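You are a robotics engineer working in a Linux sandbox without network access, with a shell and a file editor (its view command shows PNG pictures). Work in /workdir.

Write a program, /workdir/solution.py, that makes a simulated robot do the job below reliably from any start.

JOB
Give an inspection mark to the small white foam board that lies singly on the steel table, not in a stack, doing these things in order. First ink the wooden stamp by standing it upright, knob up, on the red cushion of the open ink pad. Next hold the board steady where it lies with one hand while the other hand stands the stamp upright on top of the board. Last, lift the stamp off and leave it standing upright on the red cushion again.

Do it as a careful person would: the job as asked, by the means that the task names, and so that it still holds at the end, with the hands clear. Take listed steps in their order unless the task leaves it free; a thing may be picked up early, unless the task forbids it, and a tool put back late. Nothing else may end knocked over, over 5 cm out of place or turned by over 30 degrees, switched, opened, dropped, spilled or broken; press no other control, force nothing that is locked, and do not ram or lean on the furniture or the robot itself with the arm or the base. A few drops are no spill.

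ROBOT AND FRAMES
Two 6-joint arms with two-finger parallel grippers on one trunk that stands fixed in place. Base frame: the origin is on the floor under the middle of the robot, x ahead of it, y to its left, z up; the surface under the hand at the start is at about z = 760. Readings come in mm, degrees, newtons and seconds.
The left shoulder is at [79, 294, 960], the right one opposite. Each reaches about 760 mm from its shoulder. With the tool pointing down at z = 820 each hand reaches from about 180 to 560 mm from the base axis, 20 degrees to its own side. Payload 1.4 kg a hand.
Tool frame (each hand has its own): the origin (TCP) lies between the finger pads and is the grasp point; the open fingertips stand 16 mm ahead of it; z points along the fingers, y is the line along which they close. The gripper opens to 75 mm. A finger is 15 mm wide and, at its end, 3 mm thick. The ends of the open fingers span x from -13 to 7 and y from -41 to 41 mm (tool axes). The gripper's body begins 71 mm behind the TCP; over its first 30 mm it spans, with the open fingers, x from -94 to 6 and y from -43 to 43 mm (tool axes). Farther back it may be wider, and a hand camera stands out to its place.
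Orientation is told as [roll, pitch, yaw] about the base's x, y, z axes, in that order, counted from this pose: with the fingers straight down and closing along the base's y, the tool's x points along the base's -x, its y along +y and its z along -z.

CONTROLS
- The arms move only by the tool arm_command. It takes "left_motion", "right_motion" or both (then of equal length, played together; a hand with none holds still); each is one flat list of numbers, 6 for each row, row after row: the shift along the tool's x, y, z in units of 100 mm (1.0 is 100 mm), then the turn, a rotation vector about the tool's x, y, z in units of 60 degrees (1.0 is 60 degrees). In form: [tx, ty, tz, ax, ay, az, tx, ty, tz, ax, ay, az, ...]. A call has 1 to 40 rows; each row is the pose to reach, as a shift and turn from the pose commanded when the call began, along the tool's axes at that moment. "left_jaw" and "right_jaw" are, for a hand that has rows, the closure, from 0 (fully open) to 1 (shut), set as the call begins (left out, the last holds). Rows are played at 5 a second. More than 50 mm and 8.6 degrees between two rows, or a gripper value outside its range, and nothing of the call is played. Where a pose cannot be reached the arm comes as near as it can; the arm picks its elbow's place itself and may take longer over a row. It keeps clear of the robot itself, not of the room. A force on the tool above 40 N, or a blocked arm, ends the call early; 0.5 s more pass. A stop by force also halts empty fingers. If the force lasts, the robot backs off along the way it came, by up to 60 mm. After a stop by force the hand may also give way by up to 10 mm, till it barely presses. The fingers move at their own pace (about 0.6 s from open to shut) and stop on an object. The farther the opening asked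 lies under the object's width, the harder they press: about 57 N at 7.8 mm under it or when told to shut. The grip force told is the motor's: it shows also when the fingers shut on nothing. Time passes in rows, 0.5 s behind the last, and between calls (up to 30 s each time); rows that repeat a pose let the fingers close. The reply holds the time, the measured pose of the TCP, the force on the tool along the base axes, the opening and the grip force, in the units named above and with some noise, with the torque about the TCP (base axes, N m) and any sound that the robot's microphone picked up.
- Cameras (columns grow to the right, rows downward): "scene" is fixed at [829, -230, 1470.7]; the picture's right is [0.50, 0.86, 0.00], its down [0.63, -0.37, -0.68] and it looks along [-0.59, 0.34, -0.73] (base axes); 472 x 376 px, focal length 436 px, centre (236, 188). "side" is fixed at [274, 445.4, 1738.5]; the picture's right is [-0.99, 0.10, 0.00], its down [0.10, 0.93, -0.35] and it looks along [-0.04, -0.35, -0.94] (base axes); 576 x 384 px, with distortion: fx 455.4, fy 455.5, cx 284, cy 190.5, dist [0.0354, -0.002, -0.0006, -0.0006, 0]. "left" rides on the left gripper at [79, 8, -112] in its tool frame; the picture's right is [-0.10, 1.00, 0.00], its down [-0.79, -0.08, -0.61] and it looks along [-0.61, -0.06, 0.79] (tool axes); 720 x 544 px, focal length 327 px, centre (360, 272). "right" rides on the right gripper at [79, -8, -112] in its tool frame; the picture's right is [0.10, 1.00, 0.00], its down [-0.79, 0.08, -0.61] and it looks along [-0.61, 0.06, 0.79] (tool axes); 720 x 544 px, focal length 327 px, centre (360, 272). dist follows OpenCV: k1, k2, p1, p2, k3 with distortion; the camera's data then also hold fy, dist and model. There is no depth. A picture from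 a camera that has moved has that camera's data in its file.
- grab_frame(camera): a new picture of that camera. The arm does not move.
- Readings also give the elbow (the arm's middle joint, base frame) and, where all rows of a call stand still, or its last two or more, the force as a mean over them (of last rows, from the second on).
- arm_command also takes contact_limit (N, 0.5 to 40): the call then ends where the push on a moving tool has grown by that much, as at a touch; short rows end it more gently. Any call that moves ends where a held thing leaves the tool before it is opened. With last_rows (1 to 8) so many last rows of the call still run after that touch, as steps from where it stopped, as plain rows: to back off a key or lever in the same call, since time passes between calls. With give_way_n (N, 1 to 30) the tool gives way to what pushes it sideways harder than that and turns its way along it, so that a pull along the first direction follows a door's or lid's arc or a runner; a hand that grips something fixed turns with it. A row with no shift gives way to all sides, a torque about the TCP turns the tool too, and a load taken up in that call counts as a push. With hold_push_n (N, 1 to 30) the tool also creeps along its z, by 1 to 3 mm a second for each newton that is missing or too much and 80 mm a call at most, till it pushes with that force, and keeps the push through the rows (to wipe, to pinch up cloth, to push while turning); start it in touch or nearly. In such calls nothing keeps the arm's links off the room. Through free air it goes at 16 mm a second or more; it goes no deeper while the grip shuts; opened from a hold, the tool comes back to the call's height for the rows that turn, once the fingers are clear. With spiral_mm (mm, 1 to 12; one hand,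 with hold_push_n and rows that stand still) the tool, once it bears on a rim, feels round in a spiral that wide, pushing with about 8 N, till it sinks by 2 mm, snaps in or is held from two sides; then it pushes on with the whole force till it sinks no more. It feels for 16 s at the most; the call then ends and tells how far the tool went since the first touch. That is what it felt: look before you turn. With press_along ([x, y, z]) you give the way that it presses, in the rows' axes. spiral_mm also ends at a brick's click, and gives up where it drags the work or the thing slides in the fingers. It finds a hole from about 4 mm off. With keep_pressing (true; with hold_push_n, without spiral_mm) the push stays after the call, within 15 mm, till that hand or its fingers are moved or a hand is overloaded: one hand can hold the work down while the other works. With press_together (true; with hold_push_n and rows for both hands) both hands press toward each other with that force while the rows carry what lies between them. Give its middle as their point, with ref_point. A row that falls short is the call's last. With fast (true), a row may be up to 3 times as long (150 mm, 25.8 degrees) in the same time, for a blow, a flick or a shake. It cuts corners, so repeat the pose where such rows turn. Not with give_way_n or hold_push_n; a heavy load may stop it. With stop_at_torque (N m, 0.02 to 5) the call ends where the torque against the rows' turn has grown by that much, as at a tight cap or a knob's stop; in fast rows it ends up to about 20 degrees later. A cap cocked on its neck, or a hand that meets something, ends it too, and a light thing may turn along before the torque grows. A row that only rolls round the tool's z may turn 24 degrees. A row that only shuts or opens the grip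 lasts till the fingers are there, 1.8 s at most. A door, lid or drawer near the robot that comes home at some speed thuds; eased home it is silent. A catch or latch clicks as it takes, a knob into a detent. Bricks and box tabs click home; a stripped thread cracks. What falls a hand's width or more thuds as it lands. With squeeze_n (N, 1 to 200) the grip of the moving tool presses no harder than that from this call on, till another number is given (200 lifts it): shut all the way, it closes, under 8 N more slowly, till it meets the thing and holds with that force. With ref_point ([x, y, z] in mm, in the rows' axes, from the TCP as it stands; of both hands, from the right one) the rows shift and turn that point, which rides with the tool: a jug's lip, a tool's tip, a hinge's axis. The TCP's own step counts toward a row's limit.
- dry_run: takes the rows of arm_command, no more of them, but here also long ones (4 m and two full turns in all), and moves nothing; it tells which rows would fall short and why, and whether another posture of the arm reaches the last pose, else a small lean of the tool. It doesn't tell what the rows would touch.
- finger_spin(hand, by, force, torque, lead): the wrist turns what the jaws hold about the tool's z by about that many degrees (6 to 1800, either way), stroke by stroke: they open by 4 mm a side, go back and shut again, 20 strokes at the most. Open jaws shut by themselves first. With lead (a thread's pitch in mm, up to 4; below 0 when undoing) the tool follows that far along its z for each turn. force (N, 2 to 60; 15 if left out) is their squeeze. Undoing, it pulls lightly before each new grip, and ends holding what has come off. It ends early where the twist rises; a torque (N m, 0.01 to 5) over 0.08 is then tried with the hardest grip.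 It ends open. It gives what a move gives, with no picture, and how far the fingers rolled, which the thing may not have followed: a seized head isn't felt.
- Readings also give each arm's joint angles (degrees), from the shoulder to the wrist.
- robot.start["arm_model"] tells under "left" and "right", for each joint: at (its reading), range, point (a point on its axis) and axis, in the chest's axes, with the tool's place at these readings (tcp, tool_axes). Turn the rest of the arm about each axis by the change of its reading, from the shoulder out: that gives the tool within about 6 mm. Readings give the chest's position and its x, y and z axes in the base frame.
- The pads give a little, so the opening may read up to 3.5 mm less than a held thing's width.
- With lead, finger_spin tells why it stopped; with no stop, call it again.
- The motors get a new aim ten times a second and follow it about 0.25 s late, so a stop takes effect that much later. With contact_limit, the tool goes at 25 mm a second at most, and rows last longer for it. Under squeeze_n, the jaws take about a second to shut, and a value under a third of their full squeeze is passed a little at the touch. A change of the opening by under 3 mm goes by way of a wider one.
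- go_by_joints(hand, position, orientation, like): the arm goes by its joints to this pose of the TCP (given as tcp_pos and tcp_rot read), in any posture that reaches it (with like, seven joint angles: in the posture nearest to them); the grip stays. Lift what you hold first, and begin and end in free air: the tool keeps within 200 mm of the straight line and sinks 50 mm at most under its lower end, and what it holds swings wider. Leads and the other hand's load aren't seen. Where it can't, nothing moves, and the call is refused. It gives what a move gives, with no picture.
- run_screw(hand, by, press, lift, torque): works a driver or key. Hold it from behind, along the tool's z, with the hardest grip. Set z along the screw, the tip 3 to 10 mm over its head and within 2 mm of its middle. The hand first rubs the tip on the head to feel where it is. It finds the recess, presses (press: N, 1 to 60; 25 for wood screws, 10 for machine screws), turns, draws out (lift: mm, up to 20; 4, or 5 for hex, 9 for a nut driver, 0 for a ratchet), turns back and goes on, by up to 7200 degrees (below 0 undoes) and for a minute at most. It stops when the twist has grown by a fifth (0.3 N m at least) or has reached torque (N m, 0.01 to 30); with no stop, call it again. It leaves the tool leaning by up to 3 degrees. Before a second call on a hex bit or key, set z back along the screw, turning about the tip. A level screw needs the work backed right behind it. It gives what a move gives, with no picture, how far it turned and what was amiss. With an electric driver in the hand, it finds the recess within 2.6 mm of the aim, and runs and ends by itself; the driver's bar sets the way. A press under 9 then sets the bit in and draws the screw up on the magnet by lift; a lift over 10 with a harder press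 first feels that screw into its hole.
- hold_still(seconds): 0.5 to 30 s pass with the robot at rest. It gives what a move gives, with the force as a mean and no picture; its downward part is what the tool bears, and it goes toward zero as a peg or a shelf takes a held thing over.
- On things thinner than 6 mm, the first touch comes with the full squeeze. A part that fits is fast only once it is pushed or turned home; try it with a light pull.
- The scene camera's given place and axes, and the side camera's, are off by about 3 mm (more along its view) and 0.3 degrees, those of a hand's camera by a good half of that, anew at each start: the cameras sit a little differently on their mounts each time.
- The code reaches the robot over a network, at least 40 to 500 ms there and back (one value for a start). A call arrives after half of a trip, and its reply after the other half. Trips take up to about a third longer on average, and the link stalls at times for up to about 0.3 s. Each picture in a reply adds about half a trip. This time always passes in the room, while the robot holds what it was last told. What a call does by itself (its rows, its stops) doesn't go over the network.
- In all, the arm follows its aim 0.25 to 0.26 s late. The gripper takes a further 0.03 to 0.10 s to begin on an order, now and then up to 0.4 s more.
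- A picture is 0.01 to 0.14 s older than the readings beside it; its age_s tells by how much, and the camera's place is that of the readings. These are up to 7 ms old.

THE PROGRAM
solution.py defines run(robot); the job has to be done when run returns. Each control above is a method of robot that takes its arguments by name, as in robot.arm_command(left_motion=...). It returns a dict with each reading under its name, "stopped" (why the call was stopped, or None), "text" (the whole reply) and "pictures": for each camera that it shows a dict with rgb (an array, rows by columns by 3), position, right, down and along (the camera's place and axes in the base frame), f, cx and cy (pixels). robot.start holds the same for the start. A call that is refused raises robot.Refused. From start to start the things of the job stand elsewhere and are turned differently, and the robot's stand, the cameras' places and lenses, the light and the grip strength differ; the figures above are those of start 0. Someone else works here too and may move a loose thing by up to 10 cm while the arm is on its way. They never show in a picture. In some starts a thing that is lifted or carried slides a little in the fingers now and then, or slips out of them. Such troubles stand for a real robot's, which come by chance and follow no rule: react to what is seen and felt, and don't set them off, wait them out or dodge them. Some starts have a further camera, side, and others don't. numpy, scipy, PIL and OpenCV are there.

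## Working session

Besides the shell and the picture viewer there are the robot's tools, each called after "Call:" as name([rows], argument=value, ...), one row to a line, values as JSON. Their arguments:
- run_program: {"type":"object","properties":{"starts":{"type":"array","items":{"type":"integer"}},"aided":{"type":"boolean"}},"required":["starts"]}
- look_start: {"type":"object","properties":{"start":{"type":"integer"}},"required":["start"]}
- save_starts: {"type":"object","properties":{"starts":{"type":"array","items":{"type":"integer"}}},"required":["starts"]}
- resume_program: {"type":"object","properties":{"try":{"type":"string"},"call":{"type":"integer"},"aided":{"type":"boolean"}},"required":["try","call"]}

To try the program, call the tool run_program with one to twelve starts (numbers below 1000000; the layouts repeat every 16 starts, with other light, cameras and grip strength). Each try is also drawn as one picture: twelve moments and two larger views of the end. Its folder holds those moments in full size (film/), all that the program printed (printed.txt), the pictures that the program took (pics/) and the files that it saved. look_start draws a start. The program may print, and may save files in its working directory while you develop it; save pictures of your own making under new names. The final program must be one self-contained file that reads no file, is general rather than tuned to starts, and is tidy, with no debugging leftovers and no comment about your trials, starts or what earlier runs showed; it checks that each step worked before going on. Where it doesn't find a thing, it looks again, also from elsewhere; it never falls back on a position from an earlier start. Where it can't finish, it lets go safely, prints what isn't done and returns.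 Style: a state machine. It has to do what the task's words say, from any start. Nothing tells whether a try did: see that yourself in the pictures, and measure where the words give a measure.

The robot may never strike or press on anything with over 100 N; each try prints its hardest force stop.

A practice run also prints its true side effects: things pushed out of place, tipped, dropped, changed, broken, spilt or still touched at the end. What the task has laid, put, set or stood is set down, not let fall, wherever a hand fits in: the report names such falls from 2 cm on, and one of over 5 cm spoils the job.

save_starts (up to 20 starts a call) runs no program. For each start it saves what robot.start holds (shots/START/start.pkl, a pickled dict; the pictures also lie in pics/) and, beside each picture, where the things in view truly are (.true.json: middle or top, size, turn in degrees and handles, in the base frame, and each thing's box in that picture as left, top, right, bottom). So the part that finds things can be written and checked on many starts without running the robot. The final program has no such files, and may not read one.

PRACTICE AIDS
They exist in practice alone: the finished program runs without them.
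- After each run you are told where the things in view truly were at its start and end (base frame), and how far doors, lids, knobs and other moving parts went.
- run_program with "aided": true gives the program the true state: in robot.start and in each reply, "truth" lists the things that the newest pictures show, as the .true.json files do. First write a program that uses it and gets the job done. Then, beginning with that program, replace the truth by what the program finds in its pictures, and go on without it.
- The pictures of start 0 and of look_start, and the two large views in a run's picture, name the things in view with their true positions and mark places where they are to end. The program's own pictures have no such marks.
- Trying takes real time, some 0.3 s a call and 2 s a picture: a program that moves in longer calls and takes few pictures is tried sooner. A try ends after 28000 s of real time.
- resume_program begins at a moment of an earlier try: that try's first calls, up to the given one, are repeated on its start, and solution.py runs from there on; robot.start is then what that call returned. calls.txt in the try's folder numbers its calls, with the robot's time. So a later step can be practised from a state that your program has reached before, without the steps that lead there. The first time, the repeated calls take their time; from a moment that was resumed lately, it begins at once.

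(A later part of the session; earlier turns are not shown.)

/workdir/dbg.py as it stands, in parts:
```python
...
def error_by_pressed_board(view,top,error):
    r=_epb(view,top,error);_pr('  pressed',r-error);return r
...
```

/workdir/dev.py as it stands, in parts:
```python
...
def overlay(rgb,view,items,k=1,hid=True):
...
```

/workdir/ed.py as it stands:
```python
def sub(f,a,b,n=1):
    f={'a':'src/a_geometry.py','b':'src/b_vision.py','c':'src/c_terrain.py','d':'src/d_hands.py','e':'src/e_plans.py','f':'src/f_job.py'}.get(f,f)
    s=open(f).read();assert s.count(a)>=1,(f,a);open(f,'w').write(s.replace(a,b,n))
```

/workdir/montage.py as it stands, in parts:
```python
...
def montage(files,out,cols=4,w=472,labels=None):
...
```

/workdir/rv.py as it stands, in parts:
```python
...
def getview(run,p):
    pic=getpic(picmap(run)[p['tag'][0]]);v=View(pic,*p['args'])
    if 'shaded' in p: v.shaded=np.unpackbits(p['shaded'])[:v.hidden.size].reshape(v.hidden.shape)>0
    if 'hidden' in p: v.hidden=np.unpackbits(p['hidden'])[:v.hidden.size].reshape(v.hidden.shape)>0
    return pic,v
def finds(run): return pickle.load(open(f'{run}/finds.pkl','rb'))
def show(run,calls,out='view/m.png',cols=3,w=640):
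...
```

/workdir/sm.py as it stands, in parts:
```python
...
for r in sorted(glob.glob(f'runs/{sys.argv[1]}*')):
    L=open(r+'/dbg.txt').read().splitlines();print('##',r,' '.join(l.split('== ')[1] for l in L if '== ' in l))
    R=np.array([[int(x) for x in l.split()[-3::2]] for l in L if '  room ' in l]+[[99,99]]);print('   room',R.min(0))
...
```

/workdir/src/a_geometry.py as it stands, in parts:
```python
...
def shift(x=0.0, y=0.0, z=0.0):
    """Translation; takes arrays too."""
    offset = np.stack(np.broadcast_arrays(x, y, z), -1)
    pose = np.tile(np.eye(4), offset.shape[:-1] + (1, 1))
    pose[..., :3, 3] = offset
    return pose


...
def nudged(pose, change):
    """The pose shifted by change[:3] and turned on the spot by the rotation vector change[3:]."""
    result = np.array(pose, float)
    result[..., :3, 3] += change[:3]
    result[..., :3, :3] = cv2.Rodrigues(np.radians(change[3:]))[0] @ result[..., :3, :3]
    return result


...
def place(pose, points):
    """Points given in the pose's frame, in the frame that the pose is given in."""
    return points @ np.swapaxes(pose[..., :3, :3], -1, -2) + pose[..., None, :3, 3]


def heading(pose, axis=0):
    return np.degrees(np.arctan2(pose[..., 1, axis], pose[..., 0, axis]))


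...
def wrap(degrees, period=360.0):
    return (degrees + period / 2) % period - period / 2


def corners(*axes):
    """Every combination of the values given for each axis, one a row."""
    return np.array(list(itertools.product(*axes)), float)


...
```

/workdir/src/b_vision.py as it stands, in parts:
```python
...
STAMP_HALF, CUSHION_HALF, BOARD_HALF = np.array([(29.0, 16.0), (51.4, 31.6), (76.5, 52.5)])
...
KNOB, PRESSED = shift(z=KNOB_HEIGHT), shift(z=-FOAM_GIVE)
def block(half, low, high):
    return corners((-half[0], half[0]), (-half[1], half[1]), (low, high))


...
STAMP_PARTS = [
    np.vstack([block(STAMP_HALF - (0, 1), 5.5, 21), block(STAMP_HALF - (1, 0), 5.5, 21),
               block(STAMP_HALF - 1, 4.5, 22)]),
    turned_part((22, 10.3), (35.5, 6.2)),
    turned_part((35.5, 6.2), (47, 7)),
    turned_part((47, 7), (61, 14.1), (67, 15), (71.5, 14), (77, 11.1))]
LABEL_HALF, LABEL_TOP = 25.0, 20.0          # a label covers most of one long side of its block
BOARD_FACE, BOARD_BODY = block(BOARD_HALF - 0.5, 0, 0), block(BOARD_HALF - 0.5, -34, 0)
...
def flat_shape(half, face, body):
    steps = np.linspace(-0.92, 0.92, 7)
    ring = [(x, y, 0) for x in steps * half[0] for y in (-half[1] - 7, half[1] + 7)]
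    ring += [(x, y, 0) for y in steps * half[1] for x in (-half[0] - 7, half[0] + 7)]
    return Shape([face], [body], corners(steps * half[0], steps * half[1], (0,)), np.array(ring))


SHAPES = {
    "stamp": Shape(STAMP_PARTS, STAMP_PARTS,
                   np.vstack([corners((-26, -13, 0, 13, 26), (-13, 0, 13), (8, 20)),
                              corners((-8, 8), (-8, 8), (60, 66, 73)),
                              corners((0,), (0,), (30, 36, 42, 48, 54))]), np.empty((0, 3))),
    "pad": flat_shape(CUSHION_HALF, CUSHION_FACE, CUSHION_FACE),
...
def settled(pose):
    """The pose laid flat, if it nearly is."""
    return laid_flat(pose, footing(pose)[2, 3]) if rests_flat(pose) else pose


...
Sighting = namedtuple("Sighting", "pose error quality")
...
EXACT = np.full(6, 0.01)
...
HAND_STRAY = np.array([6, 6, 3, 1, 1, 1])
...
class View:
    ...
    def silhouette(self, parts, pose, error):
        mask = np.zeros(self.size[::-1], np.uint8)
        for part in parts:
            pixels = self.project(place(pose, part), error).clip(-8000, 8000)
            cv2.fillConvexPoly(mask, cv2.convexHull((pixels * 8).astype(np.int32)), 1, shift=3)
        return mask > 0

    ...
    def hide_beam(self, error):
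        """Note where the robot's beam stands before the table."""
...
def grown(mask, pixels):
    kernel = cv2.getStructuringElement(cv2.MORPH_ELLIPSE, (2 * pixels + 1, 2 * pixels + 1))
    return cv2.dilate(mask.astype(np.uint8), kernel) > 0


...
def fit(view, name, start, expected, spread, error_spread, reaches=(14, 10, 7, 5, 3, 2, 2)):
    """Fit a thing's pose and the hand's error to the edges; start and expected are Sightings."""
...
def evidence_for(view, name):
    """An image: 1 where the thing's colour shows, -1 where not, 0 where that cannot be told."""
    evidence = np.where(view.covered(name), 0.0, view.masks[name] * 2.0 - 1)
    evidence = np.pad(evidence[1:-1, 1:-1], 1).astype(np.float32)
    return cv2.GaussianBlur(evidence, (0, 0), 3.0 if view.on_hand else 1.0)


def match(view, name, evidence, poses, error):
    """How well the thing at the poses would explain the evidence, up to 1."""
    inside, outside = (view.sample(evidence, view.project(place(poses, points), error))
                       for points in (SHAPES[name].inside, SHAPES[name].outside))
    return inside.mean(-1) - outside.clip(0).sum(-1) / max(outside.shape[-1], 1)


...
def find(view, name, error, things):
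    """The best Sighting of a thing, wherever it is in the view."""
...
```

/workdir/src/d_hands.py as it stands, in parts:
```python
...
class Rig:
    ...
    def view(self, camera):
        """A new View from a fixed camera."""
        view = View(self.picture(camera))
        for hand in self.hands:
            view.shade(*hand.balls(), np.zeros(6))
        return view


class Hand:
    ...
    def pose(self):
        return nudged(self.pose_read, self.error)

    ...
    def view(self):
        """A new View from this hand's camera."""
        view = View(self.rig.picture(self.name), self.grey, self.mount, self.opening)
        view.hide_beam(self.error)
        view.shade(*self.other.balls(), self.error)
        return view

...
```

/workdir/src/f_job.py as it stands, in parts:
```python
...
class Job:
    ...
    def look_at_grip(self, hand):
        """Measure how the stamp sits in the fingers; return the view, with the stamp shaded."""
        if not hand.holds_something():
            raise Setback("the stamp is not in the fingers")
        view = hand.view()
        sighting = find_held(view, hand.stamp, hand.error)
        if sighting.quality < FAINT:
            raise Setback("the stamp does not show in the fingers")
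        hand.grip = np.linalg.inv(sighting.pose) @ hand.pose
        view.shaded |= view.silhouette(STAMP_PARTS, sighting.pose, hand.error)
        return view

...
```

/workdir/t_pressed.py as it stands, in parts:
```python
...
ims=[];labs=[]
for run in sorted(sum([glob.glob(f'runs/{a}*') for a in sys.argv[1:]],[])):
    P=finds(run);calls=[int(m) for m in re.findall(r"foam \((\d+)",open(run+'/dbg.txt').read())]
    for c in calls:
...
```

```bash
cd /workdir && cat > pcases.py <<'EOF'
# collects the hover views over the held board, with what the truth says
from rv import *
import re,sys
def cases(prefixes):
    out=[]
    for run in sorted(sum([glob.glob(f'runs/{a}*') for a in prefixes],[])):
        if not os.path.exists(run+'/finds.pkl'): continue
        P=finds(run);calls=[int(m) for m in re.findall(r"foam \((\d+)",open(run+'/dbg.txt').read())]
        for c in calls:
            i=[i for i,p in enumerate(P) if p['tag'][0]==c][0];p=P[i]
            pb=[q for q in P[:i] if q['name']=='board'][-1];top=PRESSED@settled(pb['result'][0])
            q=dict(p);had='hidden' in q;pic,v=getview(run,q)
            if not had: v.hide_beam(p['error'])
            S=p['result'][0];e=p['error']
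            v.shaded=v.hidden|v.silhouette(STAMP_PARTS,S,e)
            t=p['truth']
            if not('stamp' in t and 'board' in t): continue
            def miss(err,v=v,e=e,S=S,top=top,t=t):
                S2=nudged(v.tool,err)@np.linalg.inv(nudged(v.tool,e))@S
                mid=place(S2,np.array([[0,0,38.5]]))[0]
                return np.r_[(mid[:2]-top[:2,3])-(np.array(t['stamp']['centre'][:2])-t['board']['centre'][:2]),mid[2]-t['stamp']['centre'][2],wrap(heading(S2)-heading(top)-t['stamp']['yaw']+t['board']['yaw'],180)]
            out.append(dict(name=run[5:].replace('start','s')+f':{c}',pic=pic,v=v,top=top,e=e,S=S,t=t,miss=miss))
    return out
ALL=['014','017','019','020','022','025','028']
EOF
cat > t_p2.py <<'EOF'
from pcases import *
ims=[];labs=[]
for c in cases(ALL):
    r=error_by_pressed_board(c['v'],c['top'],c['e'])
    m0,m1=c['miss'](c['e']),c['miss'](r)
    bad=np.hypot(*m1[:2])>8
    print(c['name'].ljust(12),'de',r-c['e'],'before',m0,'after',m1,'BAD' if bad else '')
    if bad:
        ims.append(overlay(c['pic']['rgb'],c['v'],[('pressed board',Sighting(c['top'],c['e'],0))]));labs.append(c['name']+' before')
        ims.append(overlay(c['pic']['rgb'],c['v'],[('pressed board',Sighting(c['top'],r,0))]));labs.append(c['name']+' after')
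montage(ims[:8],'view/m.png',2,720,labs)
EOF
python t_p2.py
```

```text
014_s11:48   de [ 9.8 13.9 -4.3  0.9 -1.8 -0.7] before [ -5.6 -18.0   2.6   0.2] after [ 4.9 -3.7 -1.7 -0.5] 
014_s14:63   de [ 5.5  9.1 -4.5  3.3 -1.1  1.9] before [ -7.7 -14.1   3.8  -2.4] after [-2.0 -3.8 -0.4 -0.6] 
017_s17:46   de [ 3.4  3.6 -3.2 -0.0 -0.5  0.8] before [-1.2 -3.8 -0.0 -1.2] after [ 2.4 -0.2 -3.2 -0.3] 
017_s18:45   de [-1.9  1.4 -4.7 -0.1  0.6  0.6] before [ 7.9 -3.2 -1.5 -3.0] after [ 5.8 -1.7 -6.3 -2.4] 
017_s19:49   de [-2.5  2.9 -2.9 -0.6  0.8  0.7] before [ 3.4 -6.6  1.5 -0.5] after [ 0.6 -3.9 -1.5  0.1] 
017_s20:57   de [ 13.2 -19.4   2.2   0.3  -0.3   1.1] before [ 6.3  0.7 -0.7 -4.1] after [ 19.5 -18.7   1.4  -3.0] BAD
017_s21:44   de [-2.2  5.1 -2.3  0.0  0.6  0.5] before [ 1.4 -2.2  3.2 -1.5] after [-1.0  2.9  0.9 -1.0] 
017_s22:51   de [ 2.3 13.8 -0.1  1.0 -1.6  0.3] before [ -3.5 -11.9  -0.2  -0.6] after [-0.7  2.3 -0.3 -0.3] 
017_s23:53   de [ 2.4  6.8 -4.9  1.4 -0.3 -2.3] before [ 0.6 -7.4  2.0  2.2] after [ 3.0 -0.2 -2.9 -0.2] 
017_s24:47   de [ 2.1  4.5 -2.9  0.2 -0.1 -0.2] before [ 0.0 -3.1  1.8  0.0] after [ 2.1  1.5 -1.2 -0.1] 
019_s13:104  de [ 0.8  2.4 -2.7 -0.5 -0.2 -0.4] before [-1.1 -0.2  2.7  0.7] after [-0.2  2.0  0.0  0.2] 
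019_s3:47    de [-1.4  2.7 -3.8 -0.6  1.0  0.9] before [ 2.4 -7.1  0.6 -2.8] after [ 0.6 -4.6 -3.2 -1.9] 
019_s5:64    de [-3.7  4.4 -1.6  0.1 -0.0 -0.3] before [ 1.5 -0.8  3.3 -0.3] after [-2.2  3.6  1.7 -0.6] 
019_s9:65    de [-2.2  1.2 -2.4  0.1  0.8  0.2] before [ 2.6  0.0  1.4  1.2] after [ 0.1  1.3 -1.0  1.5] 
020_s13:63   de [ 1.1  4.3 -2.1  0.4  0.2  0.1] before [-0.0 -5.3  2.6 -0.5] after [ 0.9 -0.9  0.6 -0.3] 
020_s3:155   de [-14.8 -11.8   1.2  -1.4   0.6  -0.5] before [-0.0 -1.5  0.2 -1.8] after [-15.0 -13.7   1.4  -2.4] BAD
020_s9:64    de [-6.2  1.7 -2.2  0.3  0.2 -0.7] before [ 2.9  0.1  1.7  2.5] after [-3.3  2.0 -0.6  1.8] 
022_s13:172  de [-0.1  2.0 -1.2 -0.5 -0.0 -0.1] before [-0.6  0.5  2.4  0.4] after [-0.7  2.3  1.2  0.2] 
022_s5:100   de [-5.2  4.5 -1.5  0.2  0.4 -0.1] before [ 3.3 -0.7  3.0 -0.1] after [-2.0  3.9  1.5 -0.2] 
022_s6:46    de [ 4.8  5.4 -2.6  1.5 -1.7 -0.6] before [-2.9 -5.0 -0.3  0.4] after [ 2.4  0.9 -2.9 -0.2] 
022_s9:201   de [-4.0 -3.1  0.5 -1.0  0.3  0.1] before [ 5.1  2.6  0.6  0.4] after [ 1.0 -0.8  1.0  0.5] 
025_s25:53   de [-5.5  6.0 -3.8  0.6  0.2 -0.6] before [ 4.5 -4.8  3.3  1.3] after [-1.1  1.5 -0.5  0.6] 
025_s25:107  de [ 2.5  5.6 -2.2  1.2  1.2 -2.0] before [-1.3 -5.1  1.1  2.4] after [ 0.7  1.0 -1.0  0.4] 
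025_s26:46   de [-2.5 -3.1 -0.9  0.6  0.7 -0.8] before [ 3.9  4.0  0.7  1.9] after [ 1.2  1.1 -0.2  1.1] 
025_s27:47   de [ 8.6 13.8 -2.9  0.7 -2.0 -0.8] before [ -7.2 -12.7   3.6   0.4] after [ 2.0  1.2  0.7 -0.5] 
025_s28:53   de [ 3.1  8.4 -3.1 -0.1  0.1  0.1] before [ 1.9 -7.0  4.0 -0.3] after [ 5.0  1.4  0.9 -0.2] 
025_s29:47   de [ 0.8  1.6 -1.4 -0.7  0.2  0.1] before [ 0.4  1.3  2.8  0.5] after [ 1.2  2.7  1.4  0.6] 
025_s30:47   de [ 7.5  5.1 -5.3  3.7 -0.3  0.5] before [-6.8 -7.6  3.1  0.3] after [ 0.8 -1.2 -1.8  0.7] 
025_s31:48   de [-2.0 12.6 -7.0  1.5 -0.1  0.1] before [  1.0 -16.4   2.7  -0.1] after [-0.9 -3.3 -4.2 -0.1] 
025_s32:48   de [-1.4  7.2 -6.9  2.3  2.2  1.7] before [ 3.8 -9.8  8.1 -2.5] after [ 1.5 -1.9  1.3 -0.7] 
028_s25:52   de [ 1.0  4.6 -6.4 -0.2  0.4  0.1] before [-1.1 -5.2  4.7  0.4] after [-0.3 -0.7 -1.7  0.5] 
028_s27:46   de [ 6.8 15.0 -3.8  1.0 -1.4 -1.1] before [ -3.6 -12.0   3.3   0.9] after [ 3.6  3.3 -0.6 -0.2] 
028_s35:49   de [-15.1 -15.5   1.7  -0.8   1.2  -0.5] before [ 3.3 -8.6  0.7 -1.1] after [-12.0 -24.2   2.4  -1.7] BAD
028_s36:46   de [21.7 -7.3  4.7  0.3 -0.6  0.9] before [ 4.3 -2.9  1.3 -1.5] after [ 26.1 -10.1   6.1  -0.6] BAD
028_s37:47   de [-3.1  5.4 -2.4  0.0  0.4  0.2] before [ 1.1 -0.9  2.7 -1.7] after [-2.2  4.5  0.3 -1.5] 
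028_s38:56   de [ 7.3 16.2 -7.1  1.7 -0.6  1.3] before [ -5.0 -19.1   4.1  -1.7] after [ 2.4 -2.5 -3.0 -0.4] 
```

View /workdir/view/m.png

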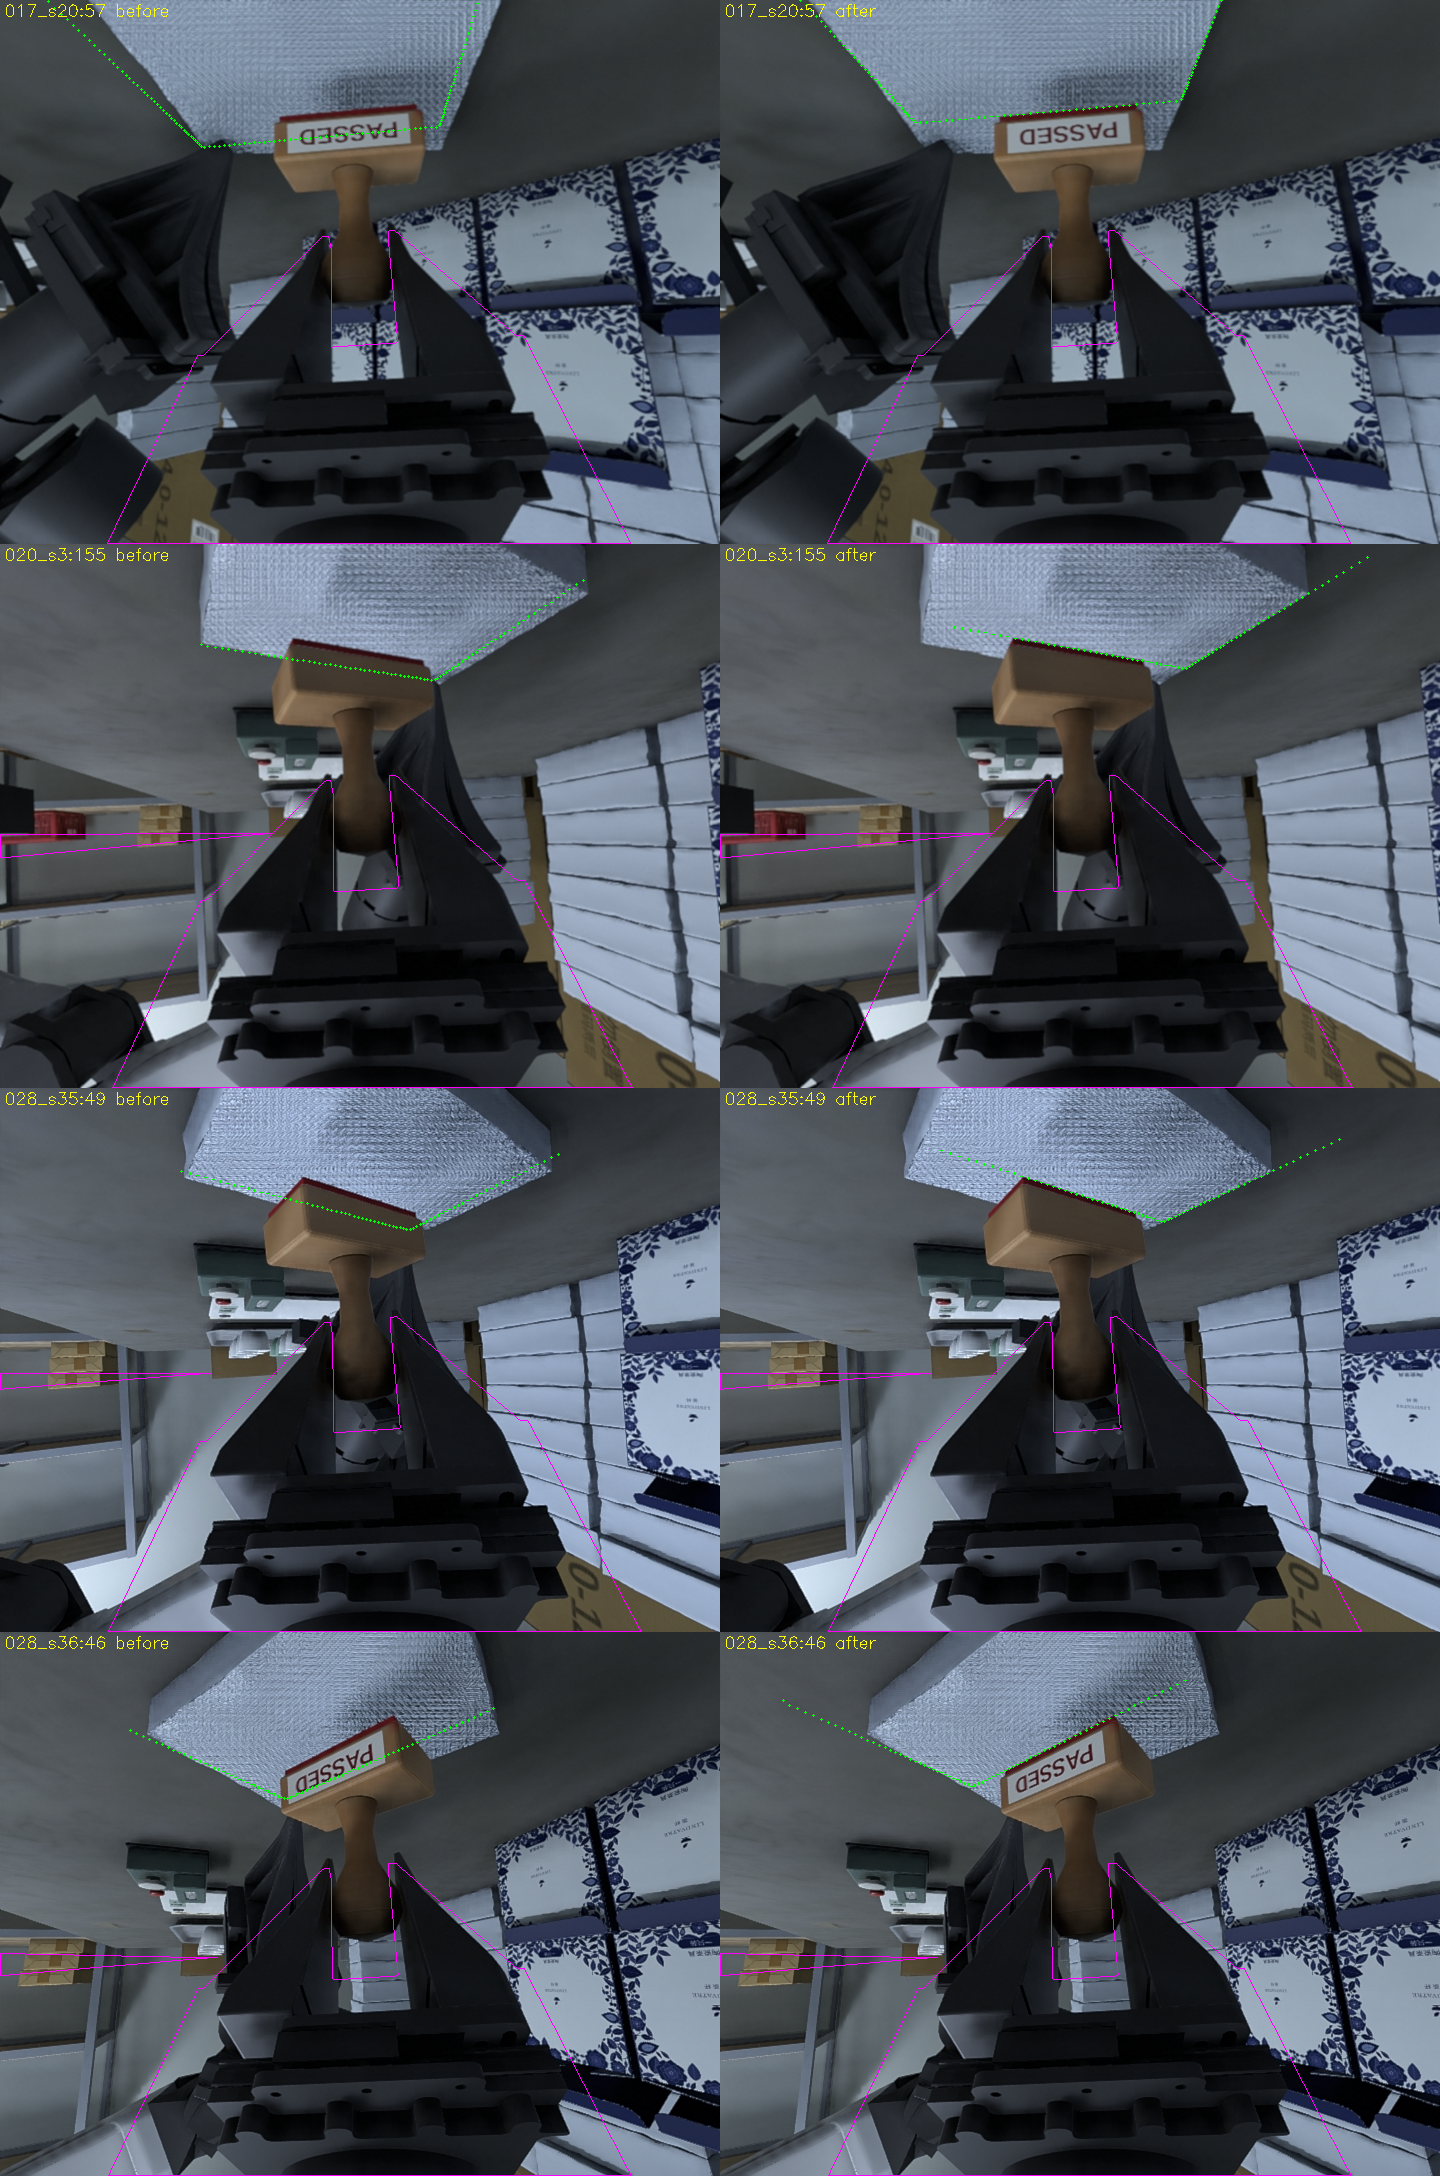

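```bash
cd /workdir && cat > t_p3.py <<'EOF'
from pcases import *
C=cases(ALL)
FOOT=block(STAMP_HALF,-1,22)
def m_old(c,e): return error_by_pressed_board(c['v'],c['top'],e)
def m_area(c,e):
    v,top=c['v'],c['top'];name='pressed board'
    ev=evidence_for(v,name);steps=np.arange(-24,24.1,4);ch=corners(steps,steps)
    poses=shift(-ch[:,0],-ch[:,1])@top
    sc=match(v,name,ev,poses,e)-np.linalg.norm(ch,axis=1)/200
    b=np.r_[ch[sc.argmax()],0,0,0,0]
    s=fit(v,name,Sighting(top,e+b,0),Sighting(top,e,0),EXACT,HAND_STRAY,(20,14,9,6,4))
    return s.error
rng=np.random.default_rng(0)
for grow in (None,2,4,6):
  for c in C:
    v=c['v'];v.shaded=v.hidden|v.silhouette(STAMP_PARTS,c['S'],c['e'])
    if grow: v.shaded|=grown(v.silhouette([FOOT],c['S'],c['e']),grow)
  for m in (m_old,m_area):
    res=[];pert=[];rng=np.random.default_rng(0);bad=Counter()
    for c in C:
        res.append(np.hypot(*c['miss'](m(c,c['e']))[:2]))
        e0=c['e'].copy();e0[:2]-=c['miss'](e0)[:2]
        for k in range(8):
            a=k*np.pi/4+rng.uniform(0,.7);e=e0+np.r_[20*np.cos(a),20*np.sin(a),0,0,0,0]
            pert.append(np.hypot(*c['miss'](m(c,e))[:2]))
            if pert[-1]>10: bad[c['name']]+=1
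    res,pert=np.array(res),np.array(pert)
    print(grow,m.__name__,'real: med %.1f max %.1f'%(np.median(res),res.max()),'pert: med %.1f p95 %.1f max %.1f bad %d/%d'%(np.median(pert),np.percentile(pert,95),pert.max(),(pert>10).sum(),len(pert)),dict(bad) if len(bad)<8 else '')
EOF
time python t_p3.py
```

```text
None m_old real: med 3.0 max 28.0 pert: med 7.2 p95 23.4 max 32.7 bad 94/288 
None m_area real: med 3.5 max 20.3 pert: med 7.2 p95 18.4 max 29.2 bad 92/288 
2 m_old real: med 3.0 max 6.2 pert: med 6.9 p95 15.2 max 19.5 bad 76/288 
2 m_area real: med 3.6 max 15.8 pert: med 7.4 p95 16.0 max 20.4 bad 90/288 
4 m_old real: med 2.9 max 6.2 pert: med 6.9 p95 15.2 max 19.5 bad 79/288 
4 m_area real: med 3.8 max 15.8 pert: med 7.5 p95 16.5 max 21.4 bad 93/288 
6 m_old real: med 3.3 max 6.4 pert: med 7.1 p95 15.2 max 19.7 bad 83/288 
6 m_area real: med 3.7 max 11.7 pert: med 7.8 p95 16.2 max 20.1 bad 95/288 
real	1m31.603s
user	1m31.196s
sys	0m0.411s
```

```bash
cd /workdir && cat > t_p4.py <<'EOF'
from pcases import *
C=cases(ALL)
FOOT=block(STAMP_HALF,-1,22)
for c in C:
    v=c['v'];v.shaded=v.hidden|v.silhouette(STAMP_PARTS,c['S'],c['e'])|grown(v.silhouette([FOOT],c['S'],c['e']),3)
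old=SHAPES['pressed board']
whole=block(BOARD_HALF-0.5,0,23);wh=flat_shape(BOARD_HALF,whole,whole)
def mk(shape,dz,spread,reaches):
    def m(c,e):
        SHAPES['pressed board']=shape
        st=Sighting(shift(z=dz)@c['top'],e,0);return fit(c['v'],'pressed board',st,st,EXACT,np.array(spread),reaches).error
    return m
R=(40,28,20,14,9,6,4)
for lab,m in [('old',mk(old,0,[6,6,3,1,1,1],R)),('old10',mk(old,0,[10,10,2,1,1,1],R)),('old10 long',mk(old,0,[10,10,2,1,1,1],(60,45)+R)),('whole',mk(wh,-23,[6,6,3,1,1,1],R)),('whole10',mk(wh,-23,[10,10,2,1,1,1],R)),('whole10 long',mk(wh,-23,[10,10,2,1,1,1],(60,45)+R))]:
    res=[];pert=[];rng=np.random.default_rng(0);bad=Counter()
    for c in C:
        res.append(np.hypot(*c['miss'](m(c,c['e']))[:2]))
        e0=c['e'].copy();e0[:2]-=c['miss'](e0)[:2]
        for k in range(8):
            a=k*np.pi/4+rng.uniform(0,.7);e=e0+np.r_[20*np.cos(a),20*np.sin(a),0,0,0,0]
            pert.append(np.hypot(*c['miss'](m(c,e))[:2]))
            if pert[-1]>10: bad[c['name']]+=1
    res,pert=np.array(res),np.array(pert)
    print(lab.ljust(14),'real: med %.1f max %.1f'%(np.median(res),res.max()),'pert: med %.1f p95 %.1f max %.1f bad %d/%d'%(np.median(pert),np.percentile(pert,95),pert.max(),(pert>10).sum(),len(pert)),dict(bad) if len(bad)<8 else '')
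EOF
time python t_p4.py
```

```text
old            real: med 2.9 max 6.4 pert: med 6.9 p95 15.3 max 19.5 bad 75/288 
old10          real: med 5.1 max 11.7 pert: med 5.7 p95 12.4 max 19.5 bad 39/288 
old10 long     real: med 5.1 max 11.7 pert: med 5.7 p95 12.6 max 19.5 bad 38/288 
whole          real: med 10.1 max 18.8 pert: med 10.3 p95 17.7 max 23.7 bad 146/288 
whole10        real: med 9.2 max 18.4 pert: med 10.4 p95 18.5 max 24.1 bad 146/288 
whole10 long   real: med 10.3 max 19.2 pert: med 10.4 p95 18.2 max 19.6 bad 147/288 
real	1m43.213s
user	1m41.310s
sys	0m0.592s
```

```bash
cd /workdir && python - <<'EOF'
from ed import sub
sub('b','''LABEL_HALF, LABEL_TOP''','''STAMP_RUBBER = block(STAMP_HALF, -1, 6)
LABEL_HALF, LABEL_TOP''') if False else None
s=open('src/b_vision.py').read()
s=s.replace('''LABEL_HALF, LABEL_TOP = 25.0''','''STAMP_RUBBER = block(STAMP_HALF, -1, 6)
LABEL_HALF, LABEL_TOP = 25.0''',1)
open('src/b_vision.py','w').write(s)
sub('f','''        view.shaded |= view.silhouette(STAMP_PARTS, sighting.pose, hand.error)
''','''        whole = view.silhouette(STAMP_PARTS + [STAMP_RUBBER], sighting.pose, hand.error)
        view.shaded |= grown(whole, 3)
''')
EOF
cat > t_p5.py <<'EOF'
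from pcases import *
C=cases(ALL);res=[]
for c in C:
    v=c['v'];v.shaded=v.hidden|grown(v.silhouette(STAMP_PARTS+[STAMP_RUBBER],c['S'],c['e']),3)
    r=error_by_pressed_board(v,c['top'],c['e']);res.append(np.hypot(*c['miss'](r)[:2]))
print(np.sort(res))
out=[]
for run in sorted(sum([glob.glob(f'runs/{a}*') for a in ('025','028')],[])):
    P=finds(run)
    for i,p in enumerate(P):
        if p['kind']=='find' and p['name']=='pad' and p['args'][1] is not None and P[i-1]['kind']=='held' and P[i-1]['tag']==p['tag']:
            h=P[i-1];pic,v=getview(run,p)
            a=find(v,'pad',p['error'],p['things'])
            v.shaded|=grown(v.silhouette(STAMP_PARTS+[STAMP_RUBBER],h['result'][0],h['error']),3)
            b=find(v,'pad',p['error'],p['things'])
            def miss(s):
                t=p['truth']
                if s.pose is None or 'stamp' not in t or 'pad' not in t: return np.nan
                S2=nudged(v.tool,s.error)@np.linalg.inv(nudged(v.tool,h['error']))@h['result'][0]
                mid=place(S2,np.array([[0,0,38.5]]))[0]
                return np.hypot(*((mid[:2]-s.pose[:2,3])-(np.array(t['stamp']['centre'][:2])-t['pad']['top'][:2])))
            print(run[5:],p['tag'][0],'q %.2f %.2f'%(a.quality,b.quality),'miss %.1f %.1f'%(miss(a),miss(b)))
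EOF
python t_p5.py
```

```text
[ 1.2  1.3  1.3  1.5  1.7  1.7  1.7  1.9  1.9  2.3  2.4  2.4  2.5  2.5  2.6  2.6  2.7  3.0  3.1  3.3  3.6  3.6  3.6  3.6  3.9  4.2  4.3  4.4  4.4  4.6  4.9  4.9  5.1
  5.5  6.1  6.1]
025_start25 17 q 0.86 0.86 miss 4.8 4.8
025_start25 78 q 0.84 0.84 miss 1.6 1.6
025_start25 123 q 0.75 0.75 miss 1.4 1.4
025_start26 17 q 0.87 0.87 miss 1.5 1.4
025_start26 61 q 0.79 0.79 miss 3.7 3.8
025_start27 19 q 0.72 0.71 miss 1.5 1.5
025_start27 83 q 0.84 0.84 miss 4.2 4.2
025_start28 17 q 0.88 0.88 miss 1.8 1.8
025_start28 69 q 0.80 0.80 miss 4.9 5.0
025_start29 17 q 0.81 0.78 miss 3.0 3.0
025_start29 64 q 0.85 0.85 miss 3.6 3.6
025_start30 18 q 0.89 0.89 miss 2.6 2.5
025_start30 63 q 0.65 0.65 miss 1.5 1.5
025_start31 19 q 0.85 0.84 miss 4.7 4.7
025_start31 64 q 0.83 0.84 miss 2.7 2.7
025_start32 19 q 0.83 0.82 miss 4.2 4.2
025_start32 64 q 0.76 0.79 miss 3.1 3.8
028_start25 21 q 0.88 0.88 miss 3.7 3.7
028_start25 68 q 0.69 0.69 miss 5.2 5.2
028_start27 17 q 0.85 0.85 miss 3.7 3.7
028_start27 62 q 0.84 0.83 miss 1.2 1.2
028_start35 17 q 0.75 0.75 miss 2.4 2.4
028_start35 66 q 0.67 0.68 miss 1.6 1.6
028_start35 70 q 0.72 0.73 miss 2.1 2.1
028_start35 72 q 0.80 0.80 miss 2.4 2.5
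028_start36 17 q 0.82 0.82 miss 1.9 2.1
028_start36 64 q 0.80 0.75 miss 1.9 3.1
028_start37 17 q 0.80 0.79 miss 4.4 4.3
028_start37 63 q 0.74 0.75 miss 3.6 3.6
028_start38 20 q 0.74 0.74 miss 1.1 1.1
028_start38 70 q 0.79 0.78 miss 0.9 0.9
```

```bash
cd /workdir && cat > t_ret.py <<'EOF'
from rv import *
for run in sorted(sum([glob.glob(f'runs/{a}*') for a in ('017','025','028')],[])):
    P=finds(run);last=None;seen_board=False
    for i,p in enumerate(P):
        if p['kind']=='find' and p['args'][1] is not None:
            if p['name']=='board': seen_board=True
            if p['name']=='stamp': last=p
            if p['name']=='pad' and seen_board and last is not None and p['result'][0] is not None:
                r=p['result'];k=p['things']['pad']
                eff=r[1].copy();eff[:3]-=(r[0][:3,3]-k[:3,3])
                print(run[5:],p['tag'][0],'q%.2f'%r[2],'carried',p['error']-eff,'restored',last['result'][1]-eff);last=None
EOF
python t_ret.py
```

```text
017_start17 62 q0.89 carried [-0.5  1.3  1.3 -0.3 -4.0  0.6] restored [-3.8 -2.3 -0.1 -0.3 -3.5 -0.2]
017_start17 88 q0.89 carried [-1.7  7.5 -0.5 -0.1 -0.8 -0.4] restored [-1.7  7.5 -0.5 -0.1 -0.8 -0.4]
017_start18 62 q0.88 carried [-0.9 -1.1 -0.7  0.5  0.2  0.4] restored [ 0.6 -2.5  1.1  0.6 -0.6 -0.2]
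017_start19 66 q0.80 carried [-1.4  1.8  1.1 -1.0  0.9  0.8] restored [ 1.2 -1.1 -0.2 -0.5  0.1  0.1]
017_start20 73 q0.88 carried [ 10.9 -16.0   3.2  -0.4  -1.1  -1.0] restored [-2.3  3.4  0.5 -0.7 -0.9 -2.1]
017_start21 61 q0.76 carried [-1.9  7.0 -1.9  1.3 -1.0  0.3] restored [ 0.2  1.9  0.4  1.3 -1.6 -0.2]
017_start22 65 q0.89 carried [ 0.7  9.9  2.3  2.6 -2.7  0.5] restored [-1.7 -3.9  0.3  1.7 -1.2  0.1]
017_start23 67 q0.75 carried [ 2.1  6.7 -1.3  1.2 -1.1 -1.4] restored [ 0.4 -0.0  0.4 -0.3 -0.4  0.9]
017_start24 60 q0.77 carried [ 2.0 12.7 -0.6  0.3  1.8 -1.0] restored [-0.1  8.2  0.3  0.1  1.9 -0.9]
025_start25 78 q0.84 carried [-3.0 -1.2 -0.3  0.5 -1.4 -1.7] restored [-3.0 -1.2 -0.3  0.5 -1.4 -1.7]
025_start25 123 q0.75 carried [ 0.0  2.7  1.3 -1.0 -0.4  0.2] restored [-2.5 -2.9  1.6 -2.2 -1.6  2.2]
025_start26 61 q0.79 carried [-5.2 -2.2  1.8 -0.0 -0.7 -0.8] restored [-3.1  0.9  0.1 -0.8 -1.4  0.1]
025_start27 83 q0.84 carried [ 0.5  4.4 -2.0  2.3 -1.7  1.4] restored [ 0.5  4.4 -2.0  2.3 -1.7  1.4]
025_start28 69 q0.80 carried [ 0.4 10.4 -2.8 -1.4 -0.2 -0.7] restored [-2.8  2.0  0.6 -1.2 -0.3 -0.8]
025_start29 64 q0.85 carried [-2.7  2.1 -0.7  0.1 -1.8  0.4] restored [-3.6  0.5 -0.4  0.8 -2.1  0.3]
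025_start30 63 q0.65 carried [ 7.4  5.6 -2.2  3.0 -1.5  0.4] restored [-0.2  0.5  0.9 -0.8 -1.3 -0.1]
025_start31 64 q0.83 carried [-1.4 15.5 -0.5  0.8 -1.9 -0.9] restored [ 0.6  2.9  1.0 -0.7 -1.8 -1.1]
025_start32 64 q0.76 carried [-0.4  5.0 -6.7  1.9  2.1 -0.6] restored [ 1.0 -2.2  0.5 -0.4 -0.1 -2.3]
028_start25 68 q0.69 carried [-3.6  3.3 -0.9 -0.6 -2.1  0.1] restored [-4.6 -1.3  1.7 -0.5 -2.5 -0.0]
028_start27 62 q0.84 carried [ 9.1 12.9 -2.5  2.2 -1.9 -0.6] restored [ 2.5 -1.9  0.2  1.1 -0.5  0.5]
028_start35 66 q0.67 carried [-16.0 -19.8   2.3  -2.8   0.8   0.0] restored [-0.9 -4.3  1.0 -2.1 -0.4  0.5]
028_start36 64 q0.80 carried [17.6 -6.2  2.7 -1.1 -3.0 -0.4] restored [-4.0  1.2  1.1 -1.5 -2.4 -1.2]
028_start37 63 q0.74 carried [-1.9  7.3 -0.4  0.4 -0.7  0.1] restored [ 1.3  1.9  0.3  0.4 -1.1 -0.2]
028_start38 70 q0.79 carried [ 7.0 15.5 -3.1  2.6 -1.6  0.9] restored [-0.7 -0.5  1.1  1.0 -1.2 -0.4]
```

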